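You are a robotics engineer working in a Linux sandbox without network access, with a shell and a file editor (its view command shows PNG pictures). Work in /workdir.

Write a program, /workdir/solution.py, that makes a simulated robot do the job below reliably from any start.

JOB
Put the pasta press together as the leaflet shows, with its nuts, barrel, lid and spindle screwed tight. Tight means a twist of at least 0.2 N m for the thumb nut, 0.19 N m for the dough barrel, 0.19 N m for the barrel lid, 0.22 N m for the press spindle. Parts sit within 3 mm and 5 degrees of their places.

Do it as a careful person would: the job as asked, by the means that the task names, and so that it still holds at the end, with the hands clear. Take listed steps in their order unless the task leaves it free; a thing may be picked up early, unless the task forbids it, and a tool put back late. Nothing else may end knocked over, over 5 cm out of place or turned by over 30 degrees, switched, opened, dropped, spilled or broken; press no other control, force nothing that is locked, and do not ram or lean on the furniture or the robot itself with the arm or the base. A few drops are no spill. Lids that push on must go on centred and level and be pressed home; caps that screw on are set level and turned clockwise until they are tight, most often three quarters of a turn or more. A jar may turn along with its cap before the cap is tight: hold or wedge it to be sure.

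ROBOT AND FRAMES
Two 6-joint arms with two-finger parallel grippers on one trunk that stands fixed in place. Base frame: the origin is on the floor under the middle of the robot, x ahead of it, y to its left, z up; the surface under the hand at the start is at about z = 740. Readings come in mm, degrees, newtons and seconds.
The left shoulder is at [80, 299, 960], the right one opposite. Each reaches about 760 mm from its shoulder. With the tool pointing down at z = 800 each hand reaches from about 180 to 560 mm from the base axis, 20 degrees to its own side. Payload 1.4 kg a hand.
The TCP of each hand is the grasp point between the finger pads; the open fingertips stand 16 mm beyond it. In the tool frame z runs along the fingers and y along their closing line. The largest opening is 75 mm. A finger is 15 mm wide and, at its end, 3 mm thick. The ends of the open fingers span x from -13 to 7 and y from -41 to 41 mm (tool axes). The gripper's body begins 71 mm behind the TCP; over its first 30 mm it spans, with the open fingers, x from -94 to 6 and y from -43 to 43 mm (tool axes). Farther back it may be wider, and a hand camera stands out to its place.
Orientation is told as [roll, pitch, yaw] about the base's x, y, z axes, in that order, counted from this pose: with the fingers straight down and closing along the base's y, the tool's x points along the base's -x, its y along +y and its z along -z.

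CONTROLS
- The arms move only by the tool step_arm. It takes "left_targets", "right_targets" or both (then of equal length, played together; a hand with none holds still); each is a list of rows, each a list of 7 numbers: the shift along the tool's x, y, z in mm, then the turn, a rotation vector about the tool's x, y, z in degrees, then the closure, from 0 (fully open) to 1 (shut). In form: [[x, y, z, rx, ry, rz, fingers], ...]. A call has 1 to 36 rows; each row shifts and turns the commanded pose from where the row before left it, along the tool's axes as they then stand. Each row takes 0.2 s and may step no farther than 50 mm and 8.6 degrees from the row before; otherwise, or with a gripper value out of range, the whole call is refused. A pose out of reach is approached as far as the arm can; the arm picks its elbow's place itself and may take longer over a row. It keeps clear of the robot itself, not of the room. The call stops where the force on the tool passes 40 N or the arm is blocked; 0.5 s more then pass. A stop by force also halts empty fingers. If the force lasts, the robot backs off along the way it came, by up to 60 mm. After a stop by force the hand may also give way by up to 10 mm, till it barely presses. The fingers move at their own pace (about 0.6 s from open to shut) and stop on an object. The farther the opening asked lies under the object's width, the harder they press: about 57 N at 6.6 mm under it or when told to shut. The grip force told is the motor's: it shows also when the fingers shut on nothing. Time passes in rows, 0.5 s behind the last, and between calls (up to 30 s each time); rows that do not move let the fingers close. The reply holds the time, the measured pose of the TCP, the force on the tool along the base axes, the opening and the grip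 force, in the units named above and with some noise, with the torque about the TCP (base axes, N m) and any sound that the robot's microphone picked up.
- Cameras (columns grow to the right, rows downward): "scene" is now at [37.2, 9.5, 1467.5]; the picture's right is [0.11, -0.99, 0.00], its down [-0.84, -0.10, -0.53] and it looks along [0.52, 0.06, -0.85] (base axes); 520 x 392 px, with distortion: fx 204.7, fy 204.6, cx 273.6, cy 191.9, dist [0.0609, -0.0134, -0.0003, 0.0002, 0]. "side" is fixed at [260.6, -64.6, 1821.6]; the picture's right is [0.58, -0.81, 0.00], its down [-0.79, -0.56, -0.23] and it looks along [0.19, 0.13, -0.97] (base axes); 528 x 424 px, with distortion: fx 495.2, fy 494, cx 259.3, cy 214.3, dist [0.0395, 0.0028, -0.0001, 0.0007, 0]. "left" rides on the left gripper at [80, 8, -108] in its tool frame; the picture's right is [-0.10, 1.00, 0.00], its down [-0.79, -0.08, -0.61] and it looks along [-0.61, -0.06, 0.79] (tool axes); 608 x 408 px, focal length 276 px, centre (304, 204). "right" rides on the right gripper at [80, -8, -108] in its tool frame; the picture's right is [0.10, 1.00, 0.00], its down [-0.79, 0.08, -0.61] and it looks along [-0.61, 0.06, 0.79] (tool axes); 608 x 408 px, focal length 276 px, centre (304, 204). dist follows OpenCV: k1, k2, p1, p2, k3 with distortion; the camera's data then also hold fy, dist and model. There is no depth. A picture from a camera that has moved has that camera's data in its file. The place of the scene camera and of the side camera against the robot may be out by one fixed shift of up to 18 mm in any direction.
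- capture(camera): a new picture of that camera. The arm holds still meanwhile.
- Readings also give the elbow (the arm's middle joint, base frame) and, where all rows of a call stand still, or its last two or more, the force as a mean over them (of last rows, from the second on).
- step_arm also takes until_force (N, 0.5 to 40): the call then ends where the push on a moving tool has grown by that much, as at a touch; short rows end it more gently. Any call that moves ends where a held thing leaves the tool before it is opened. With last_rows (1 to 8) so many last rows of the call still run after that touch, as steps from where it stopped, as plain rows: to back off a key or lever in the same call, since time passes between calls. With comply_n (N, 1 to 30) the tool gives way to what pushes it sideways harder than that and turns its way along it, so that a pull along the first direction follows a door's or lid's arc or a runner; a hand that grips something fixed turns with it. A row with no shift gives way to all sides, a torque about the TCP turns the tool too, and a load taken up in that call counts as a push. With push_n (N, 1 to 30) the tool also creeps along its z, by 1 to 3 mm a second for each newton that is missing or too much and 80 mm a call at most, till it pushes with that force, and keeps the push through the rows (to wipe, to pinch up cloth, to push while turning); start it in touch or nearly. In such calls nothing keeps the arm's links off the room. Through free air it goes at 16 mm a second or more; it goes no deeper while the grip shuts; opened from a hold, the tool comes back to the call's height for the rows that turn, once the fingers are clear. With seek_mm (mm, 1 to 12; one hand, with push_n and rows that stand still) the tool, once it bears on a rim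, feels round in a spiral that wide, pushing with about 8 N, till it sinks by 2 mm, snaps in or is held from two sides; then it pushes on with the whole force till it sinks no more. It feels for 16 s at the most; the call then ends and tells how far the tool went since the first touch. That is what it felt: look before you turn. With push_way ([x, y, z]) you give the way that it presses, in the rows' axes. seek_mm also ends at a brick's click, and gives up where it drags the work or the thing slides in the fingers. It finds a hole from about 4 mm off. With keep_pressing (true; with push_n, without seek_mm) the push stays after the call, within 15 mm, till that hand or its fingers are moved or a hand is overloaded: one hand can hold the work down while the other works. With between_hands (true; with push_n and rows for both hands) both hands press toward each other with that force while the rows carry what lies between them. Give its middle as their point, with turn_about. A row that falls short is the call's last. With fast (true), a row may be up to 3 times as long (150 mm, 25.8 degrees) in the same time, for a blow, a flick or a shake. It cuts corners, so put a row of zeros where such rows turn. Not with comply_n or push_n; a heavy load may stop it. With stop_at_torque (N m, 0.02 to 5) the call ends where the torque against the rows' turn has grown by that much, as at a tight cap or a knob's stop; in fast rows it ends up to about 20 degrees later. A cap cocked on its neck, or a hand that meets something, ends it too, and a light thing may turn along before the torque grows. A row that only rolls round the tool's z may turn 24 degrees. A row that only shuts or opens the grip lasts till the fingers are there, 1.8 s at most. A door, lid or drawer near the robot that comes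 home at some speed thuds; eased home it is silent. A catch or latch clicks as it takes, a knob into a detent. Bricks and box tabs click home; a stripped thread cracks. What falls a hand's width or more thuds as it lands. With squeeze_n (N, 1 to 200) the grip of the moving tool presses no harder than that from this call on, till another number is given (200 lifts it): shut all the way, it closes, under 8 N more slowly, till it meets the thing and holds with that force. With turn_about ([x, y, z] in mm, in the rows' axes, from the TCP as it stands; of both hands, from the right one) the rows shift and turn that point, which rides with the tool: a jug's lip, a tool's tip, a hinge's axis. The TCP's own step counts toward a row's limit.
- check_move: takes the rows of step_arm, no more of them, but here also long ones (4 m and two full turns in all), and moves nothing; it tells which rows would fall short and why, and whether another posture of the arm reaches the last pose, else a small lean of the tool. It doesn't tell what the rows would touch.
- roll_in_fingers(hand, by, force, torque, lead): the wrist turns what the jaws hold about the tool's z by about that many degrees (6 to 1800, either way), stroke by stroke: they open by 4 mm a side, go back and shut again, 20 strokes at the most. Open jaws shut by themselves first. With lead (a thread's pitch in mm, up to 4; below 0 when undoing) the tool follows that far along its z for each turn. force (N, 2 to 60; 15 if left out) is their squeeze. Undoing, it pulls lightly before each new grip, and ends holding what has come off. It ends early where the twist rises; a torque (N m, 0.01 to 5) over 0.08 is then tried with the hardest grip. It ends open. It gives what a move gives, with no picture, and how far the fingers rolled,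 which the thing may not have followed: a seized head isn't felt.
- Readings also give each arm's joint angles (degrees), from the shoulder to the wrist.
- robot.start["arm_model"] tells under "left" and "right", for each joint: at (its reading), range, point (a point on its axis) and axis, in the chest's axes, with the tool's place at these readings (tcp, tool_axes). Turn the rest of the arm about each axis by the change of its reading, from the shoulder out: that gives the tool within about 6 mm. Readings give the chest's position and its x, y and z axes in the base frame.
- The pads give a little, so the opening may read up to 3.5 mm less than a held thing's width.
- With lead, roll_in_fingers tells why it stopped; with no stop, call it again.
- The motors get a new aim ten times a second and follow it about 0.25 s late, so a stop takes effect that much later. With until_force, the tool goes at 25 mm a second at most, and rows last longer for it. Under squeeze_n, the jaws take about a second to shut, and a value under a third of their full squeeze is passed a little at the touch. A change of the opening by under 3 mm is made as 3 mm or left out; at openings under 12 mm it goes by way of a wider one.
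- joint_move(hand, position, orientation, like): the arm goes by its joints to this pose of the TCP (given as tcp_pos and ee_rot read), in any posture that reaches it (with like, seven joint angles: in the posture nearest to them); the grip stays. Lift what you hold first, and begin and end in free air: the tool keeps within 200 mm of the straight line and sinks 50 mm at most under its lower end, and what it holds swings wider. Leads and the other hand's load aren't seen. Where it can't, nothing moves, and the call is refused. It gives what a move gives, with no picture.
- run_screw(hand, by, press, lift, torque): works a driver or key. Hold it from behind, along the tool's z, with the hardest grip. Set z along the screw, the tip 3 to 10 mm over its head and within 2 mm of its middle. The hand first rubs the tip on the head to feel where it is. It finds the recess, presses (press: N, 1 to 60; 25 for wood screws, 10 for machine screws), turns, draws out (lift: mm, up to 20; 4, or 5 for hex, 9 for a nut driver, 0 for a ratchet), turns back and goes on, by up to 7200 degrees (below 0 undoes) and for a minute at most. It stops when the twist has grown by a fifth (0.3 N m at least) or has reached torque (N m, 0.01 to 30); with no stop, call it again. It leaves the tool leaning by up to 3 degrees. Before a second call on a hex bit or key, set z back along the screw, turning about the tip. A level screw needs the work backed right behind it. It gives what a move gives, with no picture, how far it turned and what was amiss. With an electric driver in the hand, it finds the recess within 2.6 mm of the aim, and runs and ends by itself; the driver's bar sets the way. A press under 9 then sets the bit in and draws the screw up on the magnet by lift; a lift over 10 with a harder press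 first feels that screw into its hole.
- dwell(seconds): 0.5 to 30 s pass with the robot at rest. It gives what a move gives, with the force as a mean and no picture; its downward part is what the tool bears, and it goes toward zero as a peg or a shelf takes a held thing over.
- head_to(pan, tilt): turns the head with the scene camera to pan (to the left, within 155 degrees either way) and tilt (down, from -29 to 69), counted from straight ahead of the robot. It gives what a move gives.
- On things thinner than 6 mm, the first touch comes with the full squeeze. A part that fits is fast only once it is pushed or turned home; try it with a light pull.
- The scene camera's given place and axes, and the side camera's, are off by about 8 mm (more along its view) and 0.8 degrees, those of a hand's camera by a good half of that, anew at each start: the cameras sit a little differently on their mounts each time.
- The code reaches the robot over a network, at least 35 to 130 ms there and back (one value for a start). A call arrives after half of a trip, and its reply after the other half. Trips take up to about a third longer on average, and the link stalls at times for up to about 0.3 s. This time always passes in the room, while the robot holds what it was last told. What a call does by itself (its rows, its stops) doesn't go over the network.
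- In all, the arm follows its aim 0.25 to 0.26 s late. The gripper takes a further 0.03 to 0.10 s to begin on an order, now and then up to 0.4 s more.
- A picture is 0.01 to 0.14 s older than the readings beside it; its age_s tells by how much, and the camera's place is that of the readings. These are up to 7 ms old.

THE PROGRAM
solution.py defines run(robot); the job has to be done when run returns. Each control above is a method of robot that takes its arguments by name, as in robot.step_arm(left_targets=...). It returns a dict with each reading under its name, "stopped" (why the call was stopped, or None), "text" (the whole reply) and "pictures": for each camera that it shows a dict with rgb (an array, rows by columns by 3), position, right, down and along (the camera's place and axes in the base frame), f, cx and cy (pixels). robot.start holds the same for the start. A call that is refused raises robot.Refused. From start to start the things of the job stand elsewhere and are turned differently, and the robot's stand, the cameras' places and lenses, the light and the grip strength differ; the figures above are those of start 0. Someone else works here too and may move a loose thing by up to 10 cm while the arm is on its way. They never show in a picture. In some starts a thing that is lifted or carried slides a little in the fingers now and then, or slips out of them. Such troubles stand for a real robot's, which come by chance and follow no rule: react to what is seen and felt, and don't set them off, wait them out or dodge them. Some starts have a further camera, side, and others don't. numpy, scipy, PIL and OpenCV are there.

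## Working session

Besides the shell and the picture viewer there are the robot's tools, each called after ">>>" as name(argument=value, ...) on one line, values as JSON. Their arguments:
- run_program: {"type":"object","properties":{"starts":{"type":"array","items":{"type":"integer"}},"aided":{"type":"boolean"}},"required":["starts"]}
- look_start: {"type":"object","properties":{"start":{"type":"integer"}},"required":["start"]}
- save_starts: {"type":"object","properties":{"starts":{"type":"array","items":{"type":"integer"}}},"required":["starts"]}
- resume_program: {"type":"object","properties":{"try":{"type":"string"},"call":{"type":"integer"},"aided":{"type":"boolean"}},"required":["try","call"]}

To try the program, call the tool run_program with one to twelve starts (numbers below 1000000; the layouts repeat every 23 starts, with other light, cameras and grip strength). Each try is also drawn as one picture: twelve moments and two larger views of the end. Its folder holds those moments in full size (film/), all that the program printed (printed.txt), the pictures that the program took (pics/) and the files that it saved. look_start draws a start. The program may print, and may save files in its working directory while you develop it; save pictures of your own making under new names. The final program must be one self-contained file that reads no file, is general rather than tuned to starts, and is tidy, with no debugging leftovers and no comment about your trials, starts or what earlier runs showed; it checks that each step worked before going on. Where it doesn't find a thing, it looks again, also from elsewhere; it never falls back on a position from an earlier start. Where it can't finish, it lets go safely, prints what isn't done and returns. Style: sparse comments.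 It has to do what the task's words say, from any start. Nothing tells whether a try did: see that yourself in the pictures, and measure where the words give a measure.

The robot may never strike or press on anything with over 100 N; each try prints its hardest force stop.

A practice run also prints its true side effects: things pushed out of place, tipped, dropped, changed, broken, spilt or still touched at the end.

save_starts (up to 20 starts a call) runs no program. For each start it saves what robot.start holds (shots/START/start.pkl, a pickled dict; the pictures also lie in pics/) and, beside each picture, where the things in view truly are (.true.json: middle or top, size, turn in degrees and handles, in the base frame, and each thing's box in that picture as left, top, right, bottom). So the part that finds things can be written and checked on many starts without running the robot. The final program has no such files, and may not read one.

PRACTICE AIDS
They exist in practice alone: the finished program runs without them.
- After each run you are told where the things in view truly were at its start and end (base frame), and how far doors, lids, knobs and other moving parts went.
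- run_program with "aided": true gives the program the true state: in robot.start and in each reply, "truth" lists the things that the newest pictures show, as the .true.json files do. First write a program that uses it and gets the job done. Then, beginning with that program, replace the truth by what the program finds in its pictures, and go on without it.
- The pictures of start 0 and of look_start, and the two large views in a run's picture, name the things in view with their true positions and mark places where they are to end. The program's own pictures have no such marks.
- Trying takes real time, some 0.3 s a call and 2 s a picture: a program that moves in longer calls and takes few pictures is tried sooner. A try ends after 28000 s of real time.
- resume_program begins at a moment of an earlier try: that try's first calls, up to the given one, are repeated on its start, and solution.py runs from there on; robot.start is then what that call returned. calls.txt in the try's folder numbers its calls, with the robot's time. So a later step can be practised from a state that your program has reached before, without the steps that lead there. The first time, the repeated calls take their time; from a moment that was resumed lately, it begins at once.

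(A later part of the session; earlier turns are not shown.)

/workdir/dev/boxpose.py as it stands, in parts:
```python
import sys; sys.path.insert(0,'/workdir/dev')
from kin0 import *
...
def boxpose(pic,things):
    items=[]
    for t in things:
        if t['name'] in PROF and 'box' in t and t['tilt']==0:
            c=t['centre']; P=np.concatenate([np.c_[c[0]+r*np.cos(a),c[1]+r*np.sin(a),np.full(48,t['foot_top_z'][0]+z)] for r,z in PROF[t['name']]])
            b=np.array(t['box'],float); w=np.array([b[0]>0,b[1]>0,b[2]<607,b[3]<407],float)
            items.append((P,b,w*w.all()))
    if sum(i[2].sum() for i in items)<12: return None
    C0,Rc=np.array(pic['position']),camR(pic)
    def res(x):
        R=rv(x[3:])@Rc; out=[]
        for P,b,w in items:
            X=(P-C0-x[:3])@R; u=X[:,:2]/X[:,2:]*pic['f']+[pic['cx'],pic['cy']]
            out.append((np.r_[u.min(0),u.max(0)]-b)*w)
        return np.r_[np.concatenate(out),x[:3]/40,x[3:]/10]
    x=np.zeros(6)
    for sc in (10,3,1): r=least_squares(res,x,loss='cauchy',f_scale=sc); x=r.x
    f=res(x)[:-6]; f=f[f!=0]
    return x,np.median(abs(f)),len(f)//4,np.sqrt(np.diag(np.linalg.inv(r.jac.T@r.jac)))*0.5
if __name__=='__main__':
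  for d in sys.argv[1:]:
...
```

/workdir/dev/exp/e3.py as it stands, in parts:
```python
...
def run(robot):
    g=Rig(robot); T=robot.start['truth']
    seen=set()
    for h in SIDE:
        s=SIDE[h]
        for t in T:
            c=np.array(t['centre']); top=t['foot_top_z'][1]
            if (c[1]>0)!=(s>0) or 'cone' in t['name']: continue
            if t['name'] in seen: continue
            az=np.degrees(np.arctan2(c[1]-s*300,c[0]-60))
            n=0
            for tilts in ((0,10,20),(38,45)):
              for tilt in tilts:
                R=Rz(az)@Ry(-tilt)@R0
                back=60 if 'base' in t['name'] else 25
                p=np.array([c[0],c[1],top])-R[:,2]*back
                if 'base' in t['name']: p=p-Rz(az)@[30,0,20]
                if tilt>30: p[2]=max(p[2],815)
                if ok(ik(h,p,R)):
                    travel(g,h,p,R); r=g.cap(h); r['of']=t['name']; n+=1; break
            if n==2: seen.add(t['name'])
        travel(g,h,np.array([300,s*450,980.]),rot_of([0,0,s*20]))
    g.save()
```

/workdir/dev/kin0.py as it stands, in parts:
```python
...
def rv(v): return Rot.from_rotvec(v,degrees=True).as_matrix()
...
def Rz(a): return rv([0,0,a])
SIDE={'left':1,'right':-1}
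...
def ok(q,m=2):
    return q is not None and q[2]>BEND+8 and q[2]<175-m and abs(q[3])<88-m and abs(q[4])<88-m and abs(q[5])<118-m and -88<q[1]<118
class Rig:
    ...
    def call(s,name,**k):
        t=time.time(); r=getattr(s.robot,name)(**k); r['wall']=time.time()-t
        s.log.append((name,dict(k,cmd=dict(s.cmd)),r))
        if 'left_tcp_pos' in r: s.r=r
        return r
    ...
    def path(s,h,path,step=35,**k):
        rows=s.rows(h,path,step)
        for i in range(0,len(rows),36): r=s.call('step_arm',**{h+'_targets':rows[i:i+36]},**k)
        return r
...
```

>>> run_program(starts=[0,2,13], aided=true)

```text
start 0: the program ran to its end; ended at 85 s after 46 calls; force stops 0; side effects: none; picture: runs/006_start0/film.png
truly, at the start (base frame, mm): pasta press base middle [519.0, 35.0, 787.0], turned 95.0 degrees; pasta dish middle [489.0, 215.0, 753.0], turned -42.0 degrees; three-armed plate middle [621.0, -182.0, 749.0], turned -90.0 degrees; wooden leg middle [403.0, -51.0, 770.0], turned -82.0 degrees; wooden leg middle [661.0, 99.0, 770.0], turned 109.0 degrees; wooden leg middle [477.0, -94.0, 770.0], turned -2.0 degrees; pasta die middle [377.0, 368.0, 749.0], turned 38.0 degrees; dough piston middle [640.0, 167.0, 761.0], turned -167.0 degrees; dough barrel middle [324.0, 207.0, 778.0], turned -172.0 degrees; barrel lid middle [516.0, 426.0, 751.0], turned -76.0 degrees; press spindle middle [410.0, -117.0, 767.0], turned -87.0 degrees; thumb nut middle [321.0, -63.0, 747.0], turned 126.0 degrees; thumb nut middle [273.0, -3.0, 747.0], turned -128.0 degrees; thumb nut middle [414.0, -239.0, 747.0], turned -38.0 degrees; spindle holder middle [525.0, -315.0, 755.0], turned -90.0 degrees; small reamer cone middle [565.0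, -495.0, 760.0], turned -90.0 degrees
truly, at the end (base frame, mm): pasta press base middle [519.0, 35.0, 787.0], turned 95.0 degrees; pasta dish middle [489.0, 215.0, 753.0], turned -42.0 degrees; three-armed plate middle [621.0, -182.0, 749.0], turned -90.0 degrees; wooden leg middle [403.0, -51.0, 770.0], turned -82.0 degrees; wooden leg middle [661.0, 99.0, 770.0], turned 109.0 degrees; wooden leg middle [477.0, -94.0, 770.0], turned -2.0 degrees; pasta die middle [377.0, 368.0, 749.0], turned 38.0 degrees; dough piston middle [640.0, 167.0, 761.0], turned -167.0 degrees; dough barrel middle [324.0, 207.0, 778.0], turned -172.0 degrees; barrel lid middle [516.0, 426.0, 751.0], turned -76.0 degrees; press spindle middle [410.0, -117.0, 767.0], turned -87.0 degrees; thumb nut middle [321.0, -63.0, 747.0], turned 126.0 degrees; thumb nut middle [273.0, -3.0, 747.0], turned -128.0 degrees; thumb nut middle [414.0, -239.0, 747.0], turned -38.0 degrees; spindle holder middle [525.0, -315.0, 755.0], turned -90.0 degrees; small reamer cone middle [565.0, -495.0, 760.0], turned -90.0 degrees

start 2: the program ran to its end; ended at 77 s after 42 calls; force stops 0; side effects: none; picture: runs/006_start2/film.png
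truly, at the start (base frame, mm): pasta press base middle [528.0, -167.0, 787.0], turned 11.0 degrees; pasta dish middle [308.0, 30.0, 753.0], turned 72.0 degrees; three-armed plate middle [294.0, -202.0, 749.0], turned 95.0 degrees; wooden leg middle [548.0, -369.0, 770.0], turned -125.0 degrees; wooden leg middle [471.0, -338.0, 770.0], turned 147.0 degrees; wooden leg middle [350.0, -333.0, 770.0], turned -47.0 degrees; pasta die middle [386.0, 243.0, 749.0], turned -108.0 degrees; dough piston middle [419.0, 159.0, 761.0], turned 94.0 degrees; dough barrel middle [645.0, 119.0, 778.0], turned -67.0 degrees; barrel lid middle [323.0, 151.0, 751.0], turned 152.0 degrees; press spindle middle [613.0, -572.0, 767.0], turned 149.0 degrees; thumb nut middle [618.0, -321.0, 747.0], turned 115.0 degrees; thumb nut middle [484.0, -408.0, 747.0], turned -177.0 degrees; thumb nut middle [681.0, -299.0, 747.0], turned 46.0 degrees; spindle holder middle [525.0, -465.0, 755.0], turned -90.0 degrees; small reamer cone middle [565.0, -645.0, 760.0], turned -90.0 degrees
truly, at the end (base frame, mm): pasta press base middle [528.0, -167.0, 787.0], turned 11.0 degrees; pasta dish middle [308.0, 30.0, 753.0], turned 72.0 degrees; three-armed plate middle [294.0, -202.0, 749.0], turned 95.0 degrees; wooden leg middle [548.0, -369.0, 770.0], turned -125.0 degrees; wooden leg middle [471.0, -338.0, 770.0], turned 147.0 degrees; wooden leg middle [350.0, -333.0, 770.0], turned -47.0 degrees; pasta die middle [386.0, 243.0, 749.0], turned -108.0 degrees; dough piston middle [419.0, 159.0, 761.0], turned 94.0 degrees; dough barrel middle [645.0, 119.0, 778.0], turned -67.0 degrees; barrel lid middle [323.0, 151.0, 751.0], turned 152.0 degrees; press spindle middle [613.0, -572.0,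 767.0], turned 149.0 degrees; thumb nut middle [618.0, -321.0, 747.0], turned 115.0 degrees; thumb nut middle [484.0, -408.0, 747.0], turned -177.0 degrees; thumb nut middle [681.0, -299.0, 747.0], turned 46.0 degrees; spindle holder middle [525.0, -465.0, 755.0], turned -90.0 degrees; small reamer cone middle [565.0, -645.0, 760.0], turned -90.0 degrees

start 13: the program ran to its end; ended at 82 s after 44 calls; force stops 0; side effects: none; picture: runs/006_start13/film.png
truly, at the start (base frame, mm): pasta press base middle [508.0, 67.0, 787.0], turned -89.0 degrees; pasta dish middle [555.0, 233.0, 753.0], turned 9.0 degrees; three-armed plate middle [551.0, -122.0, 749.0], turned -78.0 degrees; wooden leg middle [458.0, -371.0, 770.0], turned 64.0 degrees; wooden leg middle [453.0, 208.0, 770.0], turned -103.0 degrees; wooden leg middle [344.0, -103.0, 770.0], turned -62.0 degrees; pasta die middle [393.0, 433.0, 749.0], turned 2.0 degrees; dough piston middle [360.0, 292.0, 761.0], turned 23.0 degrees; dough barrel middle [267.0, 145.0, 778.0], turned 19.0 degrees; barrel lid middle [644.0, 355.0, 751.0], turned 15.0 degrees; press spindle middle [409.0, -197.0, 767.0], turned -24.0 degrees; thumb nut middle [643.0, -284.0, 747.0], turned -13.0 degrees; thumb nut middle [333.0, 21.0, 747.0], turned -125.0 degrees; thumb nut middle [430.0, -103.0, 747.0], turned -87.0 degrees; fine juice sieve middle [500.0, -585.0, 753.0], turned -90.0 degrees; small reamer cone middle [565.0, -445.0, 760.0], turned -90.0 degrees
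truly, at the end (base frame, mm): pasta press base middle [508.0, 67.0, 787.0], turned -89.0 degrees; pasta dish middle [555.0, 233.0, 753.0], turned 9.0 degrees; three-armed plate middle [551.0, -122.0, 749.0], turned -78.0 degrees; wooden leg middle [458.0, -371.0, 770.0], turned 64.0 degrees; wooden leg middle [453.0, 208.0, 770.0], turned -103.0 degrees; wooden leg middle [344.0, -103.0, 770.0], turned -62.0 degrees; pasta die middle [393.0, 433.0, 749.0], turned 2.0 degrees; dough piston middle [360.0, 292.0, 761.0], turned 23.0 degrees; dough barrel middle [267.0, 145.0, 778.0], turned 19.0 degrees; barrel lid middle [644.0, 355.0, 751.0], turned 15.0 degrees; press spindle middle [409.0, -197.0, 767.0], turned -24.0 degrees; thumb nut middle [643.0, -284.0, 747.0], turned -13.0 degrees; thumb nut middle [333.0, 21.0, 747.0], turned -125.0 degrees; thumb nut middle [430.0, -103.0, 747.0], turned -87.0 degrees; fine juice sieve middle [500.0, -585.0, 753.0], turned -90.0 degrees; small reamer cone middle [565.0, -445.0, 760.0], turned -90.0 degrees
```

```bash
cd /workdir; python3 - <<'E'
import pickle,cv2,numpy as np
rows=[]
for s in (0,2,13):
    log=pickle.load(open(f'runs/006_start{s}/log.pkl','rb'))
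    for i,(n,k,r) in enumerate(log):
        if n=='capture':
            im=r['pictures'][k['camera']]['rgb'][:,:,::-1]
            big='base' in r['of'] or 'plate' in r['of'] or 'dish' in r['of']
            c=cv2.resize(im[20:320,154:454] if big else im[90:270,214:394],(300,300),interpolation=cv2.INTER_CUBIC)
            cv2.putText(c,f"{s}:{i}",(2,14),0,.5,(0,255,0))
            rows.append((r['of'],c))
rows.sort(key=lambda x:x[0])
ims=[c for _,c in rows]; print(len(ims))
while len(ims)%6: ims.append(ims[0]*0)
M=np.vstack([np.hstack(ims[i:i+6]) for i in range(0,len(ims),6)])
cv2.imwrite('/tmp/a.png',M[:1500]); cv2.imwrite('/tmp/b.png',M[1500:])
E
```

```text
63
```

View /tmp/a.png

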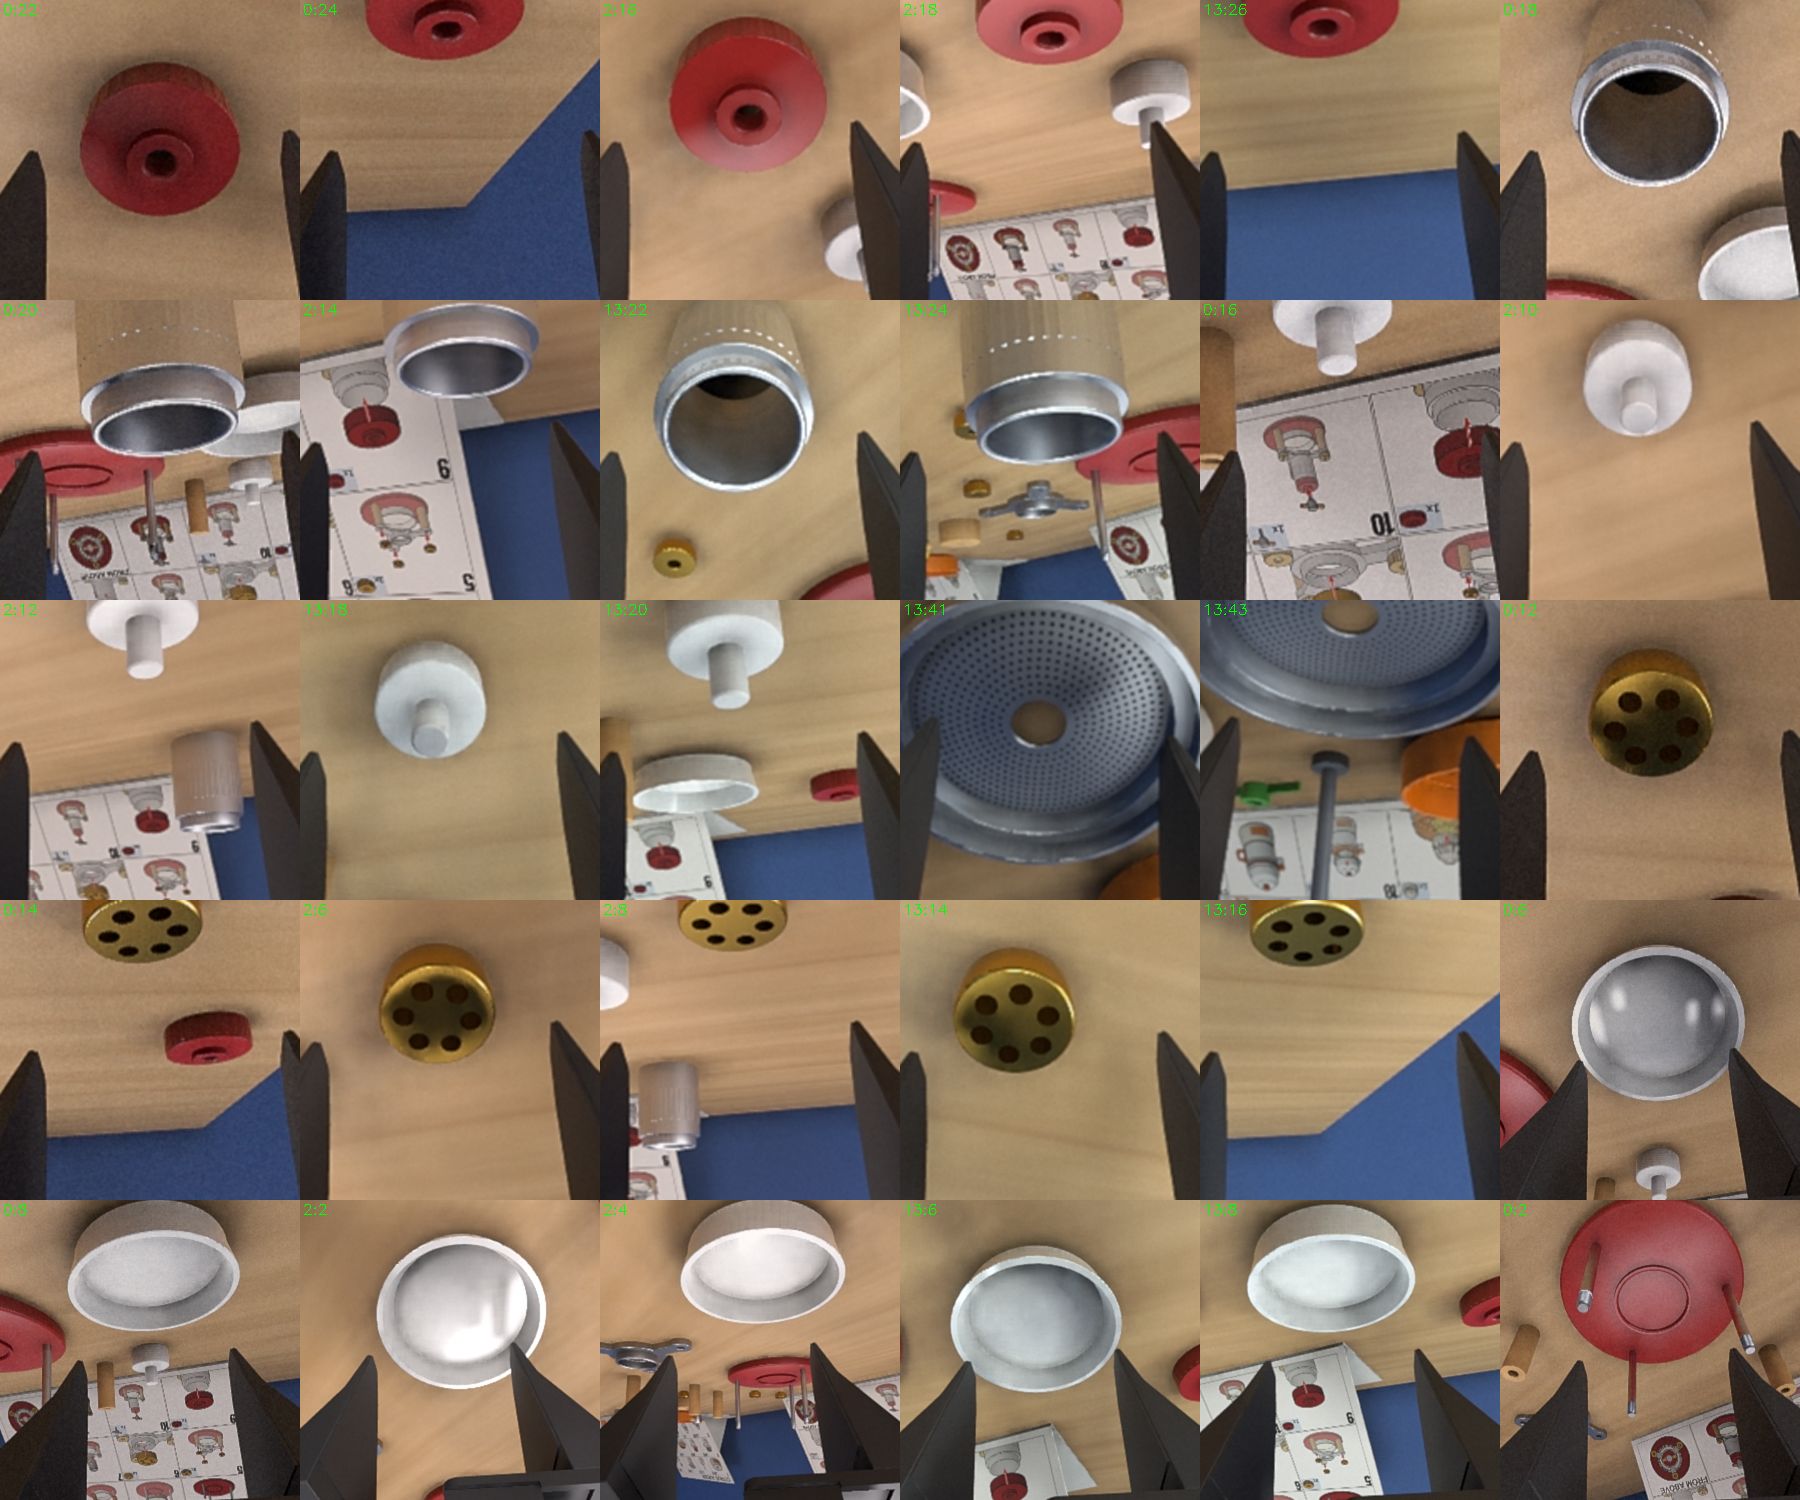

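View /tmp/b.png

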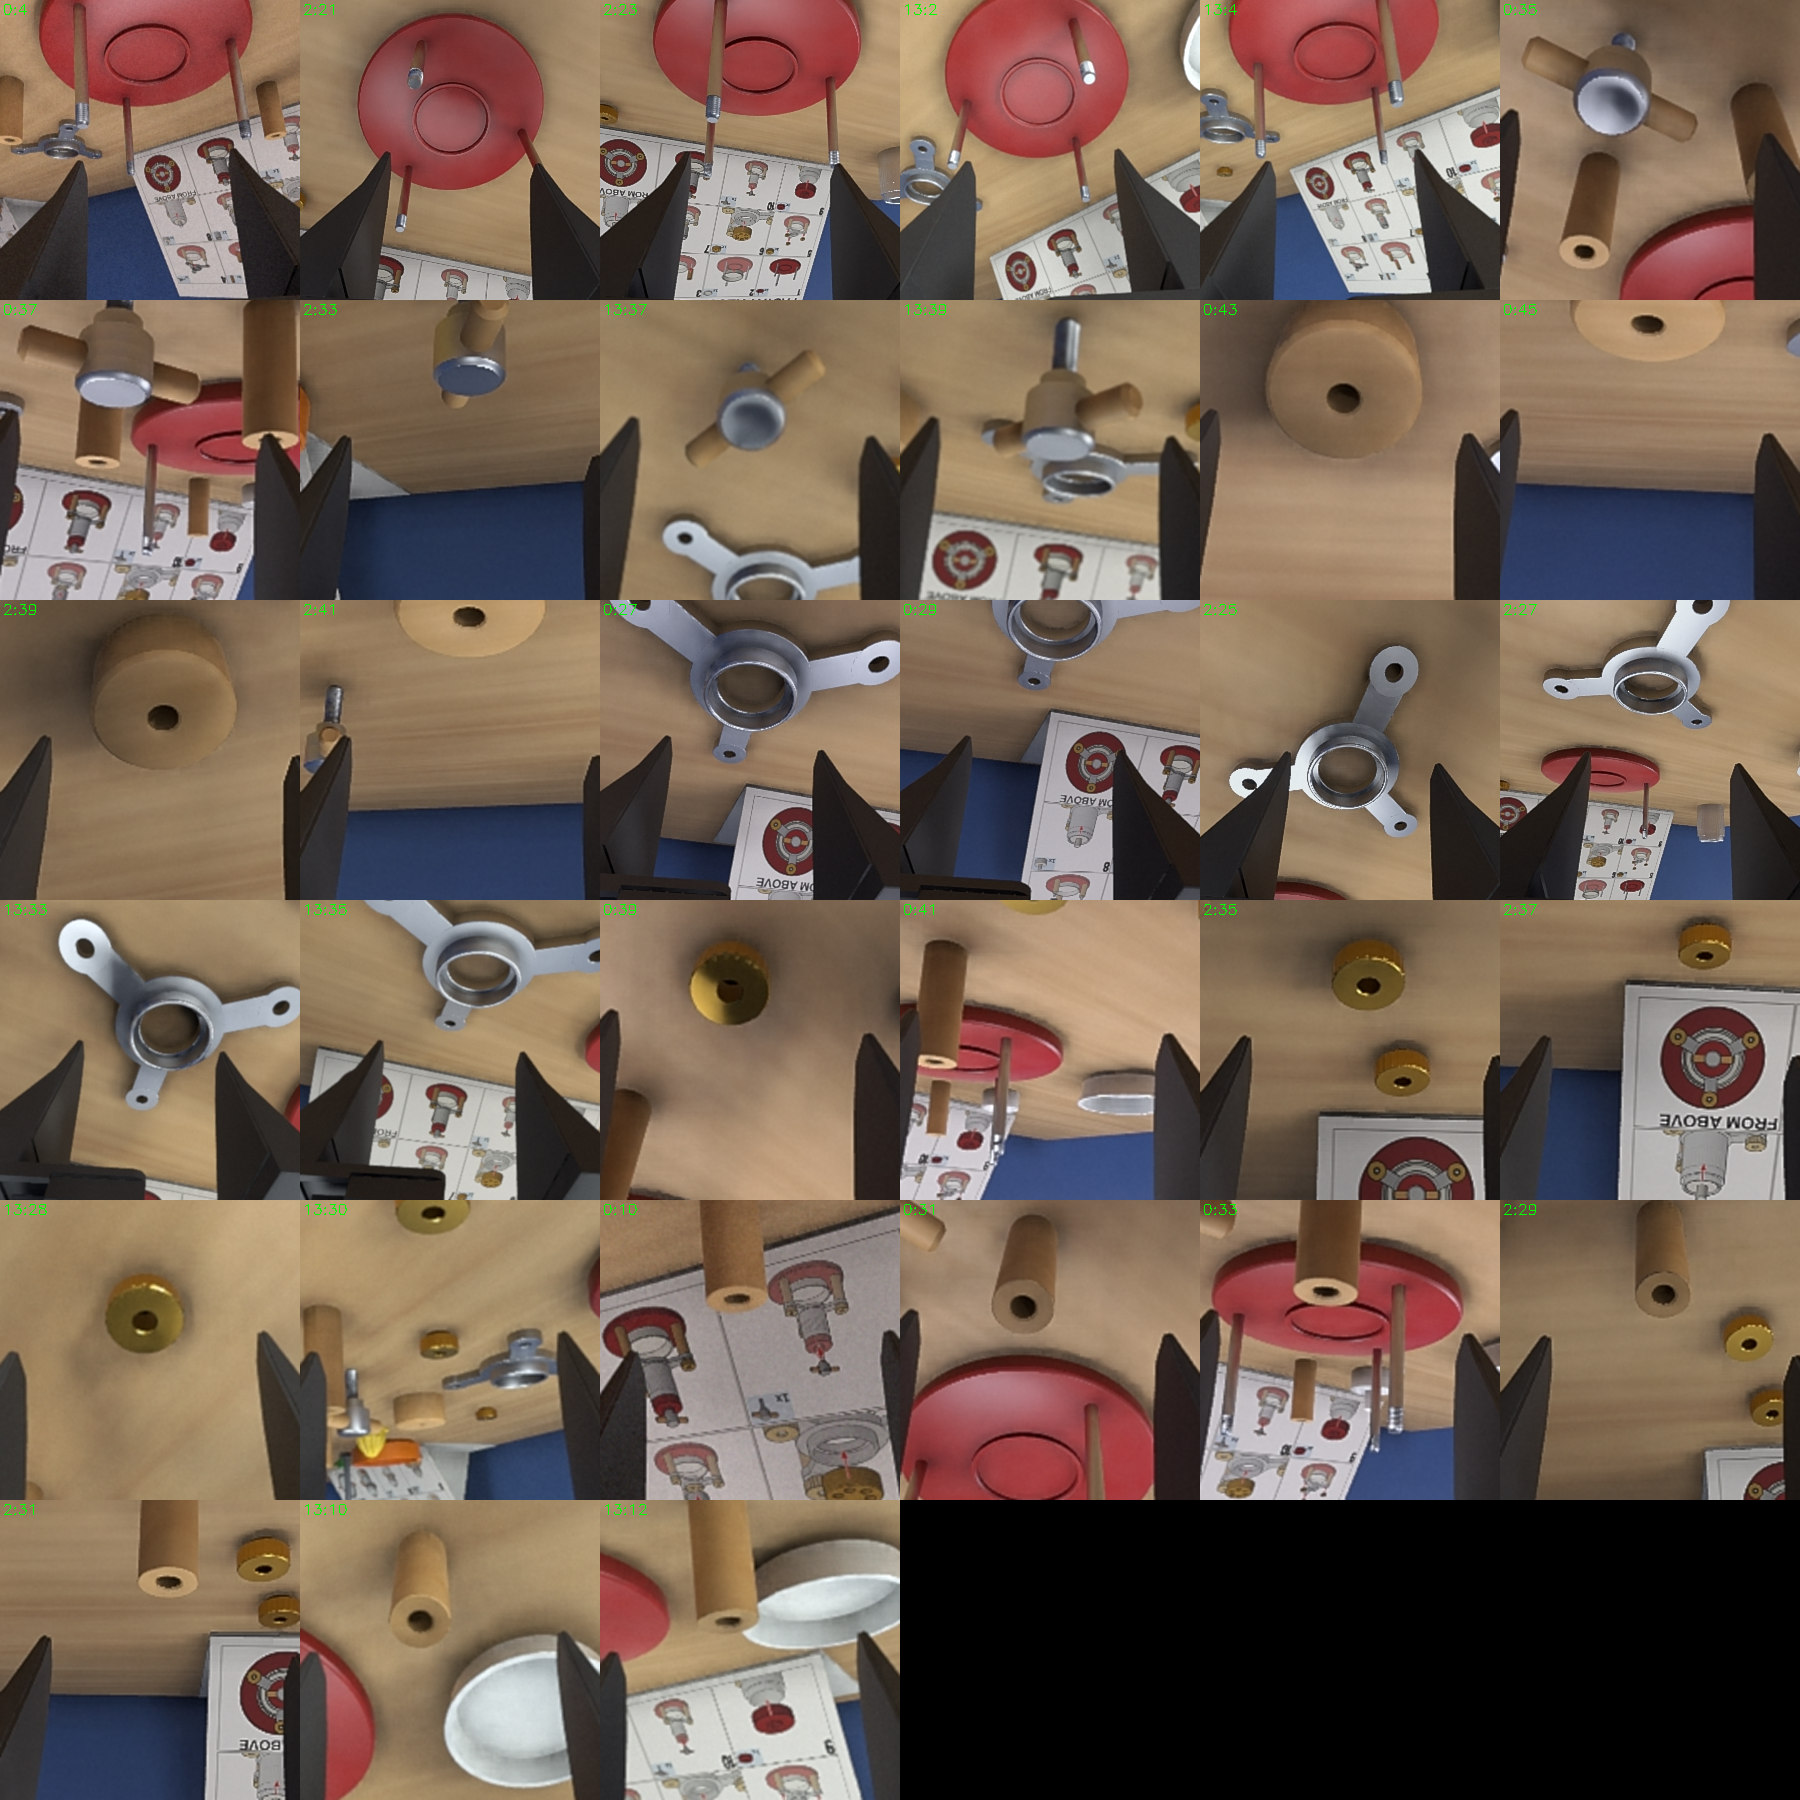

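```bash
cd /workdir/dev; cat > vis0.py <<'E'
import sys; sys.path.insert(0,'/workdir/dev')
from kin0 import *
import cv2
TABLE=740.
def frame(R=np.eye(3),p=(0,0,0)):
    T=np.eye(4); T[:3,:3]=R; T[:3,3]=p; return T
def inv(T): return frame(T[:3,:3].T,-T[:3,:3].T@T[:3,3])
def xf(T,P): return P@T[:3,:3].T+T[:3,3]
def campose(p): 
    R=np.array([p['right'],p['down'],p['along']]).T; u,_,vt=np.linalg.svd(R); return frame(u@vt,p['position'])
class Pic:
    def __init__(s,p):
        s.rgb=p['rgb']; s.f=p['f']; s.c=np.array([p['cx']-.5,p['cy']-.5]); s.T0=campose(p); s.T=s.T0.copy()
        s.img=cv2.GaussianBlur(s.rgb.astype(np.float32),(0,0),0.6)
        s.mask=np.ones(s.rgb.shape[:2],np.uint8)
        g=cv2.GaussianBlur(s.rgb.max(2),(0,0),1.5); d=(g<75).astype(np.uint8); d[-25:,100:500]=1
        n,l=cv2.connectedComponents(d); s.mask=1-cv2.dilate((l==l[-1,304]).astype(np.uint8),np.ones((7,7),np.uint8)); s.mask[335:]=0
    def proj(s,X): return X[...,:2]/np.maximum(X[...,2:],1)*s.f+s.c
    def at(s,u,img=None):
        u=u.astype(np.float32); return cv2.remap(s.img if img is None else img,u[...,0],u[...,1],cv2.INTER_LINEAR)
    def free(s,u):
        i=np.round(u).astype(int); ok=(i[:,0]>2)&(i[:,0]<605)&(i[:,1]>2)&(i[:,1]<405)
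        ok[ok]=s.mask[i[ok,1],i[ok,0]]>0; return ok
def hidden(P,C,solids,eps=.35):
    out=np.zeros(len(P),bool)
    for x,y,ri,ro,z0,z1 in solids:
        p=P-[x,y,0]; d=C-P
        dz=np.where(abs(d[:,2])<1e-6,1e-6,d[:,2]); ta=(z0+eps-p[:,2])/dz; tb=(z1-eps-p[:,2])/dz
        a=(d[:,:2]**2).sum(1)+1e-9; b=(p[:,:2]*d[:,:2]).sum(1); c=(p[:,:2]**2).sum(1)
        disc=b*b-a*(c-(ro-eps)**2); q=np.sqrt(np.maximum(disc,0))
        u=np.maximum(np.maximum(np.minimum(ta,tb),(-b-q)/a),0); v=np.minimum(np.minimum(np.maximum(ta,tb),(q-b)/a),1)
        hit=(disc>0)&(u<v)
        if ri>0: hit&=np.maximum(c+2*b*u+a*u*u,c+2*b*v+a*v*v)>(ri+eps)**2
        out|=hit
    return out
def outline(m,C,f):
    Ps,Ts,G=[],[],[]; k=f/np.linalg.norm(C)/3
    for gi,(x,y,r,z) in enumerate(m['rings']):
        a=np.linspace(0,2*np.pi,int(np.clip(6.28*r*k,10,90)),endpoint=False)
        Ps.append(np.c_[x+r*np.cos(a),y+r*np.sin(a),0*a+z]); Ts.append(np.c_[-np.sin(a),np.cos(a),0*a]); G.append(0*a+gi)
    for gi,(x,y,r,z0,z1) in enumerate(m.get('walls',[])):
        d=C[:2]-[x,y]; n=np.hypot(*d)
        if n<r*1.2: continue
        z=np.linspace(z0,z1,int(np.clip((z1-z0)*k*n/np.linalg.norm(C),2,20))+2)[1:-1]
        for sg in (1,-1):
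            a=np.arctan2(d[1],d[0])+sg*np.arccos(r/n)
            Ps.append(np.c_[0*z+x+r*np.cos(a),0*z+y+r*np.sin(a),z]); Ts.append(np.tile([0,0,1.],(len(z),1))); G.append(0*z+100+gi)
    P=np.concatenate(Ps);T=np.concatenate(Ts);G=np.concatenate(G); v=~hidden(P,C,m['solids'])
    return P[v],T[v],G[v]
def normals(pic,X,D):
    u=pic.proj(X); t=pic.proj(X+.1*D)-u; t/=np.linalg.norm(t,axis=1,keepdims=True)+1e-9
    return u,np.c_[-t[:,1],t[:,0]]
def search(pic,u,n,sig):
    s=np.arange(-np.ceil(2.2*sig)-1.5,np.ceil(2.2*sig)+1.6,.5)
    c=pic.at(u[:,None]+s[None,:,None]*n[:,None]); g=np.linalg.norm(c[:,2:]-c[:,:-2],axis=2); s=s[1:-1]
    pk=(g[:,1:-1]>=g[:,:-2])&(g[:,1:-1]>=g[:,2:])
    sc=np.sqrt(g[:,1:-1])*pk*np.exp(-.5*(s[1:-1]/sig)**2); j=sc.argmax(1)+1; i=np.arange(len(u))
    a,b,c=g[i,j-1],g[i,j],g[i,j+1]
    return s[j]+.25*np.clip((a-c)/np.minimum(a-2*b+c,-1e-3),-1,1),np.clip((b-3)/12,0,1)*pk[i,j-1]
def fitcam(pic,objs,sigs=(6,4,3,2,1.5,1,1),prior=(30,10)):
    for sig in sigs:
        Ci=inv(pic.T); X=[];D=[]
        for m,T in objs:
            A=Ci@T
            if A[2,3]<30: continue
            P,Tn,_=outline(m,inv(A)[:3,3],pic.f); X.append(xf(A,P)); D.append(Tn@A[:3,:3].T)
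        X=np.concatenate(X);D=np.concatenate(D); u,n=normals(pic,X,D); v=pic.free(u)&(X[:,2]>20)
        X,u,n=X[v],u[v],n[v]
        if len(u)<20: return None
        e,w=search(pic,u,n,sig)
        G=np.c_[n*pic.f/X[:,2:],-(n*X[:,:2]).sum(1)*pic.f/X[:,2]**2]; J=np.c_[G,np.cross(X,G)*np.pi/180]
        x=np.zeros(6)
        for it in range(4):
            W=w/(1+((e-J@x)/(.5*sig))**2); H=J.T@(J*W[:,None])+np.diag(1/np.repeat(prior,3)**2.)*10
            x=np.linalg.solve(H,J.T@(W*e))
        pic.T=pic.T@inv(frame(rv(x[3:]),x[:3]))
    r=e-J@x
    return (w*(abs(r)<1)).sum()/len(w),len(w),np.sqrt(np.diag(np.linalg.inv(H))),u
def tri(R,ph): return [(R*np.cos(np.radians(ph+120*i)),R*np.sin(np.radians(ph+120*i))) for i in range(3)]
def pose_of(t):
    T=frame(Rz(t['yaw']),[t['centre'][0],t['centre'][1],t['foot_top_z'][0]])
    return T
def draw(pic,objs,sc=2):
    im=cv2.resize(pic.rgb[:,:,::-1],None,fx=sc,fy=sc,interpolation=cv2.INTER_CUBIC)
    for m,T in objs:
        A=inv(pic.T)@T
        if A[2,3]<30: continue
        P,_,_=outline(m,inv(A)[:3,3],pic.f); u=pic.proj(xf(A,P))
        for p in u[pic.free(u)]: cv2.circle(im,tuple(int(x) for x in (p+.5)*sc),1,(0,255,0),-1)
    return im
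E
cat > geo1.py <<'E'
from vis0 import *
M={'pasta dish':dict(rings=[(0,0,50,26),(0,0,46,26)],solids=[(0,0,46,50,0,26)]),
'wooden leg':dict(rings=[(0,0,11,60),(0,0,4.5,60)],walls=[(0,0,11,0,60)],solids=[(0,0,0,11,0,60)]),
'thumb nut':dict(rings=[(0,0,13,14),(0,0,4,14)],solids=[(0,0,0,13,0,14)]),
'pasta die':dict(rings=[(0,0,21.7,17.5)],solids=[(0,0,0,22,0,17.5)]),
'dough piston':dict(rings=[(0,0,22,18)],solids=[(0,0,0,22,0,18),(0,0,0,7,0,42)]),
'dough barrel':dict(rings=[(0,0,22.5,77)],solids=[]),
'barrel lid':dict(rings=[(0,0,29,16)],solids=[(0,0,0,29,0,16)]),
'pasta press base':dict(rings=[(0,0,81.5,11)],solids=[]),
}
def coarse(pic,objs):
    best=None; T0=pic.T.copy()
    Ci=inv(T0); X=[];D=[]
    for m,T in objs:
        A=Ci@T
        if A[2,3]<30: continue
        P,Tn,_=outline(m,inv(A)[:3,3],pic.f); X.append(xf(A,P)); D.append(Tn@A[:3,:3].T)
    X=np.concatenate(X);D=np.concatenate(D); u,n=normals(pic,X,D); v=pic.free(u)&(X[:,2]>20); X,n=X[v],n[v]
    if len(X)<30: return False
    b=cv2.GaussianBlur(pic.img,(0,0),2); gx=cv2.Sobel(b,-1,1,0)/8; gy=cv2.Sobel(b,-1,0,1)/8
    Jm=np.dstack([(gx*gx).sum(2),(gx*gy).sum(2),(gy*gy).sum(2)])*pic.mask[:,:,None]
    rng=np.random.default_rng(0); piv=np.array([0,0,134.]); x=rng.normal(size=(4000,6))*[5,5,5,2.5,2.5,2.5]
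    for it in range(4):
        Y=np.einsum('kij,nj->kni',Rot.from_rotvec(x[:,3:],degrees=True).as_matrix(),X[::2]-piv)+piv+x[:,None,:3]
        j=pic.at(pic.proj(Y),Jm); nn=n[::2]
        s=np.sqrt(np.maximum(j[...,0]*nn[:,0]**2+2*j[...,1]*nn[:,0]*nn[:,1]+j[...,2]*nn[:,1]**2,0)); s=np.minimum(s,8).mean(1)
        top=x[np.argsort(-s)[:30]]
        x=np.r_[top,np.repeat(top,40,0)+rng.normal(size=(1200,6))*np.array([2,2,2,1,1,1])*.7**it]
    R=rv(top[0,3:]); pic.T=T0@inv(frame(R,piv-R@piv+top[0,:3])); return True
def load(dirs):
    for d in dirs:
        log=pickle.load(open(d+'/log.pkl','rb')); last=None
        for i,(name,k,r) in enumerate(log):
            if 'left_tcp_pos' in r: last=r
            if name=='capture' and k['camera'] in SIDE:
                yield d,i,k['camera'],r,last
if __name__=='__main__':
    import glob
    out=[]
    for d,i,h,r,last in load(sorted(glob.glob('/workdir/runs/00[56]_start*'))):
        pic=Pic(r['pictures'][h]); objs=[(M[t['name']],pose_of(t)) for t in r['truth'] if t['name'] in M]
        if not objs or not coarse(pic,objs): continue
        o=fitcam(pic,objs,(3,2,2,1.5,1,1))
        if o is None: continue
        out.append(dict(d=d,i=i,h=h,pic=r['pictures'][h],T=pic.T,truth=r['truth'],q=o[0],n=o[1],sd=o[2],last={k:v for k,v in last.items() if k!='pictures'}))
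    pickle.dump(out,open('/tmp/poses.pkl','wb'))
    print(len(out),np.percentile([o['q'] for o in out],[10,25,50,75,90]))
E
time python3 geo1.py
```

```text
138 [0.74 0.8  0.85 0.88 0.92]
real	0m18.837s
user	0m18.535s
sys	0m1.048s
```

```bash
cd /workdir/dev; cat > geo2.py <<'E'
from geo1 import *
out=[o for o in pickle.load(open('/tmp/poses.pkl','rb')) if o['q']>.72 and o['sd'][:3].max()<1.5]
print(len(out))
names=['pasta dish','wooden leg','thumb nut','pasta die','dough piston','dough barrel','barrel lid','pasta press base','press spindle','spindle holder']
tiles=[]
for nm in names:
    acc=0;cnt=0
    for o in out:
        pic=None
        for t in o['truth']:
            if t['name']!=nm: continue
            A=inv(o['T'])@pose_of(t)
            if A[2,3]<60 or A[2,3]>330: continue
            if pic is None:
                pic=Pic(o['pic']); gx=cv2.Sobel(pic.img,-1,1,0)/8; gy=cv2.Sobel(pic.img,-1,0,1)/8
                Jm=np.dstack([(gx*gx).sum(2),(gx*gy).sum(2),(gy*gy).sum(2),pic.mask.astype(np.float32)])
            rr=np.arange(1,(max(t['size'][:2])/2 if 'spindle' not in nm or 'holder' in nm else 16)+3,.25); zz=np.arange(-2,(t['size'][2] if 'base' not in nm else 18)+4,.25)
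            a=np.linspace(0,2*np.pi,36,endpoint=False)
            r,z,a=np.meshgrid(rr,zz,a); P=np.stack([r*np.cos(a),r*np.sin(a),z],-1).reshape(-1,3); D=np.stack([-np.sin(a),np.cos(a),0*a],-1).reshape(-1,3)
            u,n=normals(pic,xf(A,P),D@A[:3,:3].T); j=pic.at(u.reshape(len(zz),-1,2),Jm).reshape(-1,4)
            s=np.sqrt(np.maximum(j[:,0]*n[:,0]**2+2*j[:,1]*n[:,0]*n[:,1]+j[:,2]*n[:,1]**2,0))
            acc=acc+(np.minimum(s,40)*j[:,3]).reshape(r.shape).sum(2); cnt=cnt+j[:,3].reshape(r.shape).sum(2)
    m=acc/np.maximum(cnt,1)
    from scipy.ndimage import maximum_filter
    pk=np.argwhere((m==maximum_filter(m,(13,7)))&(m>.35*m.max()))
    print(nm,sorted([(float(rr[j]),float(zz[i]),round(float(m[i,j]),1)) for i,j in pk],key=lambda x:-x[2])[:12])
    im=cv2.applyColorMap((255*m/m.max()).astype(np.uint8)[::-1],cv2.COLORMAP_INFERNO)
    tiles.append(im)
W=np.zeros((350,sum(t.shape[1]+5 for t in tiles),3),np.uint8);x=0
for t in tiles: W[-t.shape[0]:,x:x+t.shape[1]]=t; x+=t.shape[1]+5
cv2.imwrite('/tmp/a.png',cv2.resize(W,None,fx=1.3,fy=1.3))
E
time python3 geo2.py
```

```text
110
pasta dish [(49.75, 26.0, 38.8), (46.25, 25.75, 23.6), (46.25, 6.0, 19.4), (42.25, 9.0, 16.4)]
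wooden leg [(4.5, 59.5, 38.1), (10.75, 60.0, 27.1), (1.0, 55.25, 25.0), (1.0, 63.75, 22.4), (11.0, 0.5, 14.2)]
thumb nut [(4.0, 13.5, 37.0), (13.25, 14.0, 29.2), (13.75, 5.0, 14.8), (10.25, 1.0, 14.0), (5.25, -2.0, 13.8), (6.75, -1.5, 13.8), (8.75, 5.0, 13.7)]
pasta die [(21.25, 17.5, 29.8), (9.25, 18.25, 21.1), (15.5, 18.25, 20.2), (19.0, 13.25, 19.2), (1.0, 2.5, 18.0), (13.5, 10.75, 17.8), (16.5, 13.5, 17.7), (21.25, 0.25, 16.7), (3.5, -1.75, 15.8), (15.0, 4.25, 14.8), (6.5, 5.75, 13.9), (7.25, 7.75, 13.5)]
dough piston [(21.75, 19.25, 32.5), (6.5, 39.5, 23.3), (7.25, 20.5, 16.6), (1.0, 14.0, 15.7), (22.25, 0.25, 13.7), (3.75, 43.5, 13.7), (4.0, 12.0, 12.4), (1.0, 34.5, 11.4)]
dough barrel [(22.75, 76.75, 39.5), (28.75, 67.75, 30.4), (20.5, 61.5, 14.3)]
barrel lid [(5.25, 20.75, 31.5), (29.0, 16.0, 27.4), (1.0, 13.0, 24.2), (1.0, 17.0, 22.0), (1.0, 24.0, 20.7), (12.0, 21.0, 19.6), (11.75, 16.25, 18.9), (28.75, -0.5, 18.2), (9.25, 15.25, 17.0), (4.75, 11.0, 15.6), (2.5, 6.5, 13.2), (15.5, 23.75, 13.1)]
pasta press base [(33.0, 14.75, 25.8), (34.5, 13.0, 24.4), (81.5, 11.25, 24.3), (32.5, 11.25, 24.2), (81.75, 1.25, 10.8)]
press spindle [(11.75, 55.0, 33.1), (4.0, 1.25, 17.3), (1.75, -1.0, 17.0), (13.75, 36.25, 13.5), (5.25, 15.75, 13.0), (1.0, 10.0, 12.7), (5.5, 20.0, 12.4), (1.0, 30.25, 12.4)]
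spindle holder [(5.75, 29.5, 37.2), (1.0, 33.75, 22.1), (1.0, 23.75, 19.8), (27.5, 28.25, 16.9)]
real	1m19.215s
user	2m20.694s
sys	0m2.088s
```

View /tmp/a.png

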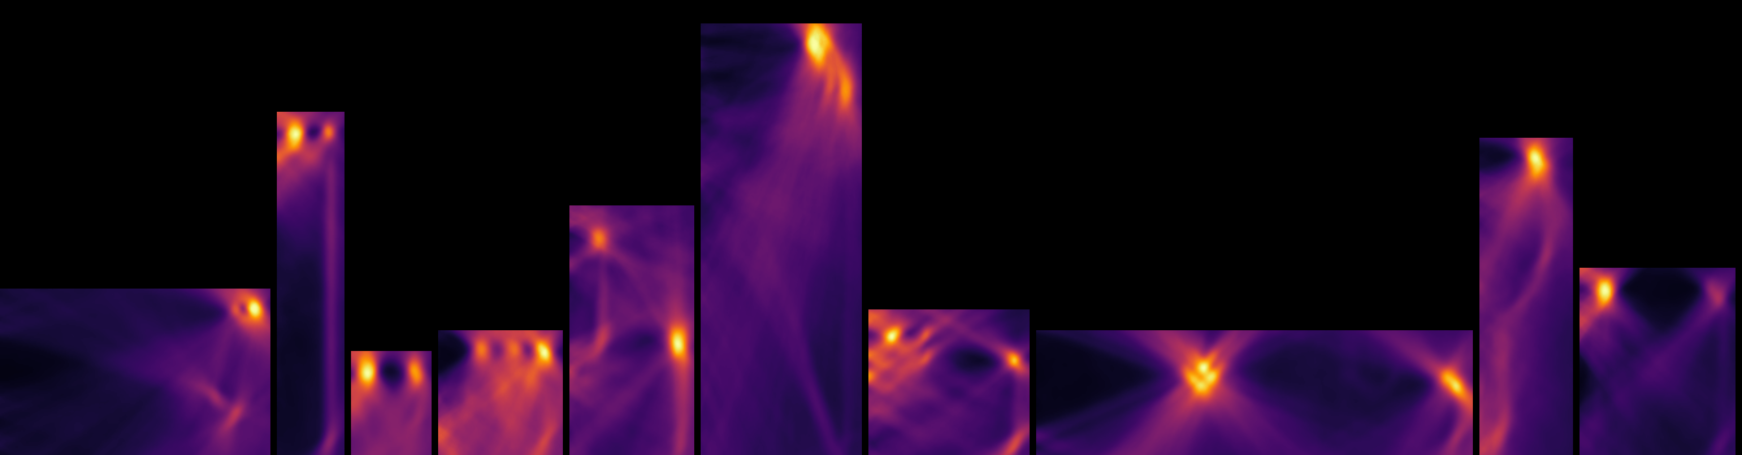

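```bash
cd /workdir/dev; cat > geo3.py <<'E'
from geo1 import *
out=[o for o in pickle.load(open('/tmp/poses.pkl','rb')) if o['q']>.72 and o['sd'][:3].max()<1.5]
def rect(nm,z,half,sc,plane='xy',off=0):
    acc=0;cnt=0
    g=np.arange(-half,half,1/sc); x,y=np.meshgrid(g,g); P=np.stack([x,y,0*x+z],-1) if plane=='xy' else np.stack([x+off,0*x+z,half-y],-1)
    for o in out:
        for t in o['truth']:
            if t['name']!=nm: continue
            A=inv(o['T'])@pose_of(t)
            if A[2,3]<60 or A[2,3]>300: continue
            pic=Pic(o['pic']); u=pic.proj(xf(A,P)); im=pic.at(u); m=pic.at(u,pic.mask.astype(np.float32))[...,None]
            acc=acc+im*m; cnt=cnt+m
    im=(acc/np.maximum(cnt,1e-3))[:,:,::-1].clip(0,255).astype(np.uint8).copy()
    for k in range(-half//10*10,half,10):
        p=int((k+half)*sc); cv2.line(im,(p,0),(p,8 if k else 20),(0,255,0)); cv2.line(im,(0,p),(8 if k else 20,p),(0,255,0))
    return im
a=rect('pasta press base',94.5,75,4); b=rect('three-armed plate',6,100,3); c=rect('three-armed plate',18,100,3)
d=rect('press spindle',44,50,6); e=rect('pasta die',18,25,12); f=rect('pasta press base',0,50,6,'xz',65)
cv2.imwrite('/tmp/a.png',np.vstack([np.hstack([a,b,c]),np.hstack([d,e,f])]))
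E
time python3 geo3.py
```

```text
real	0m5.915s
user	0m6.322s
sys	0m0.533s
```

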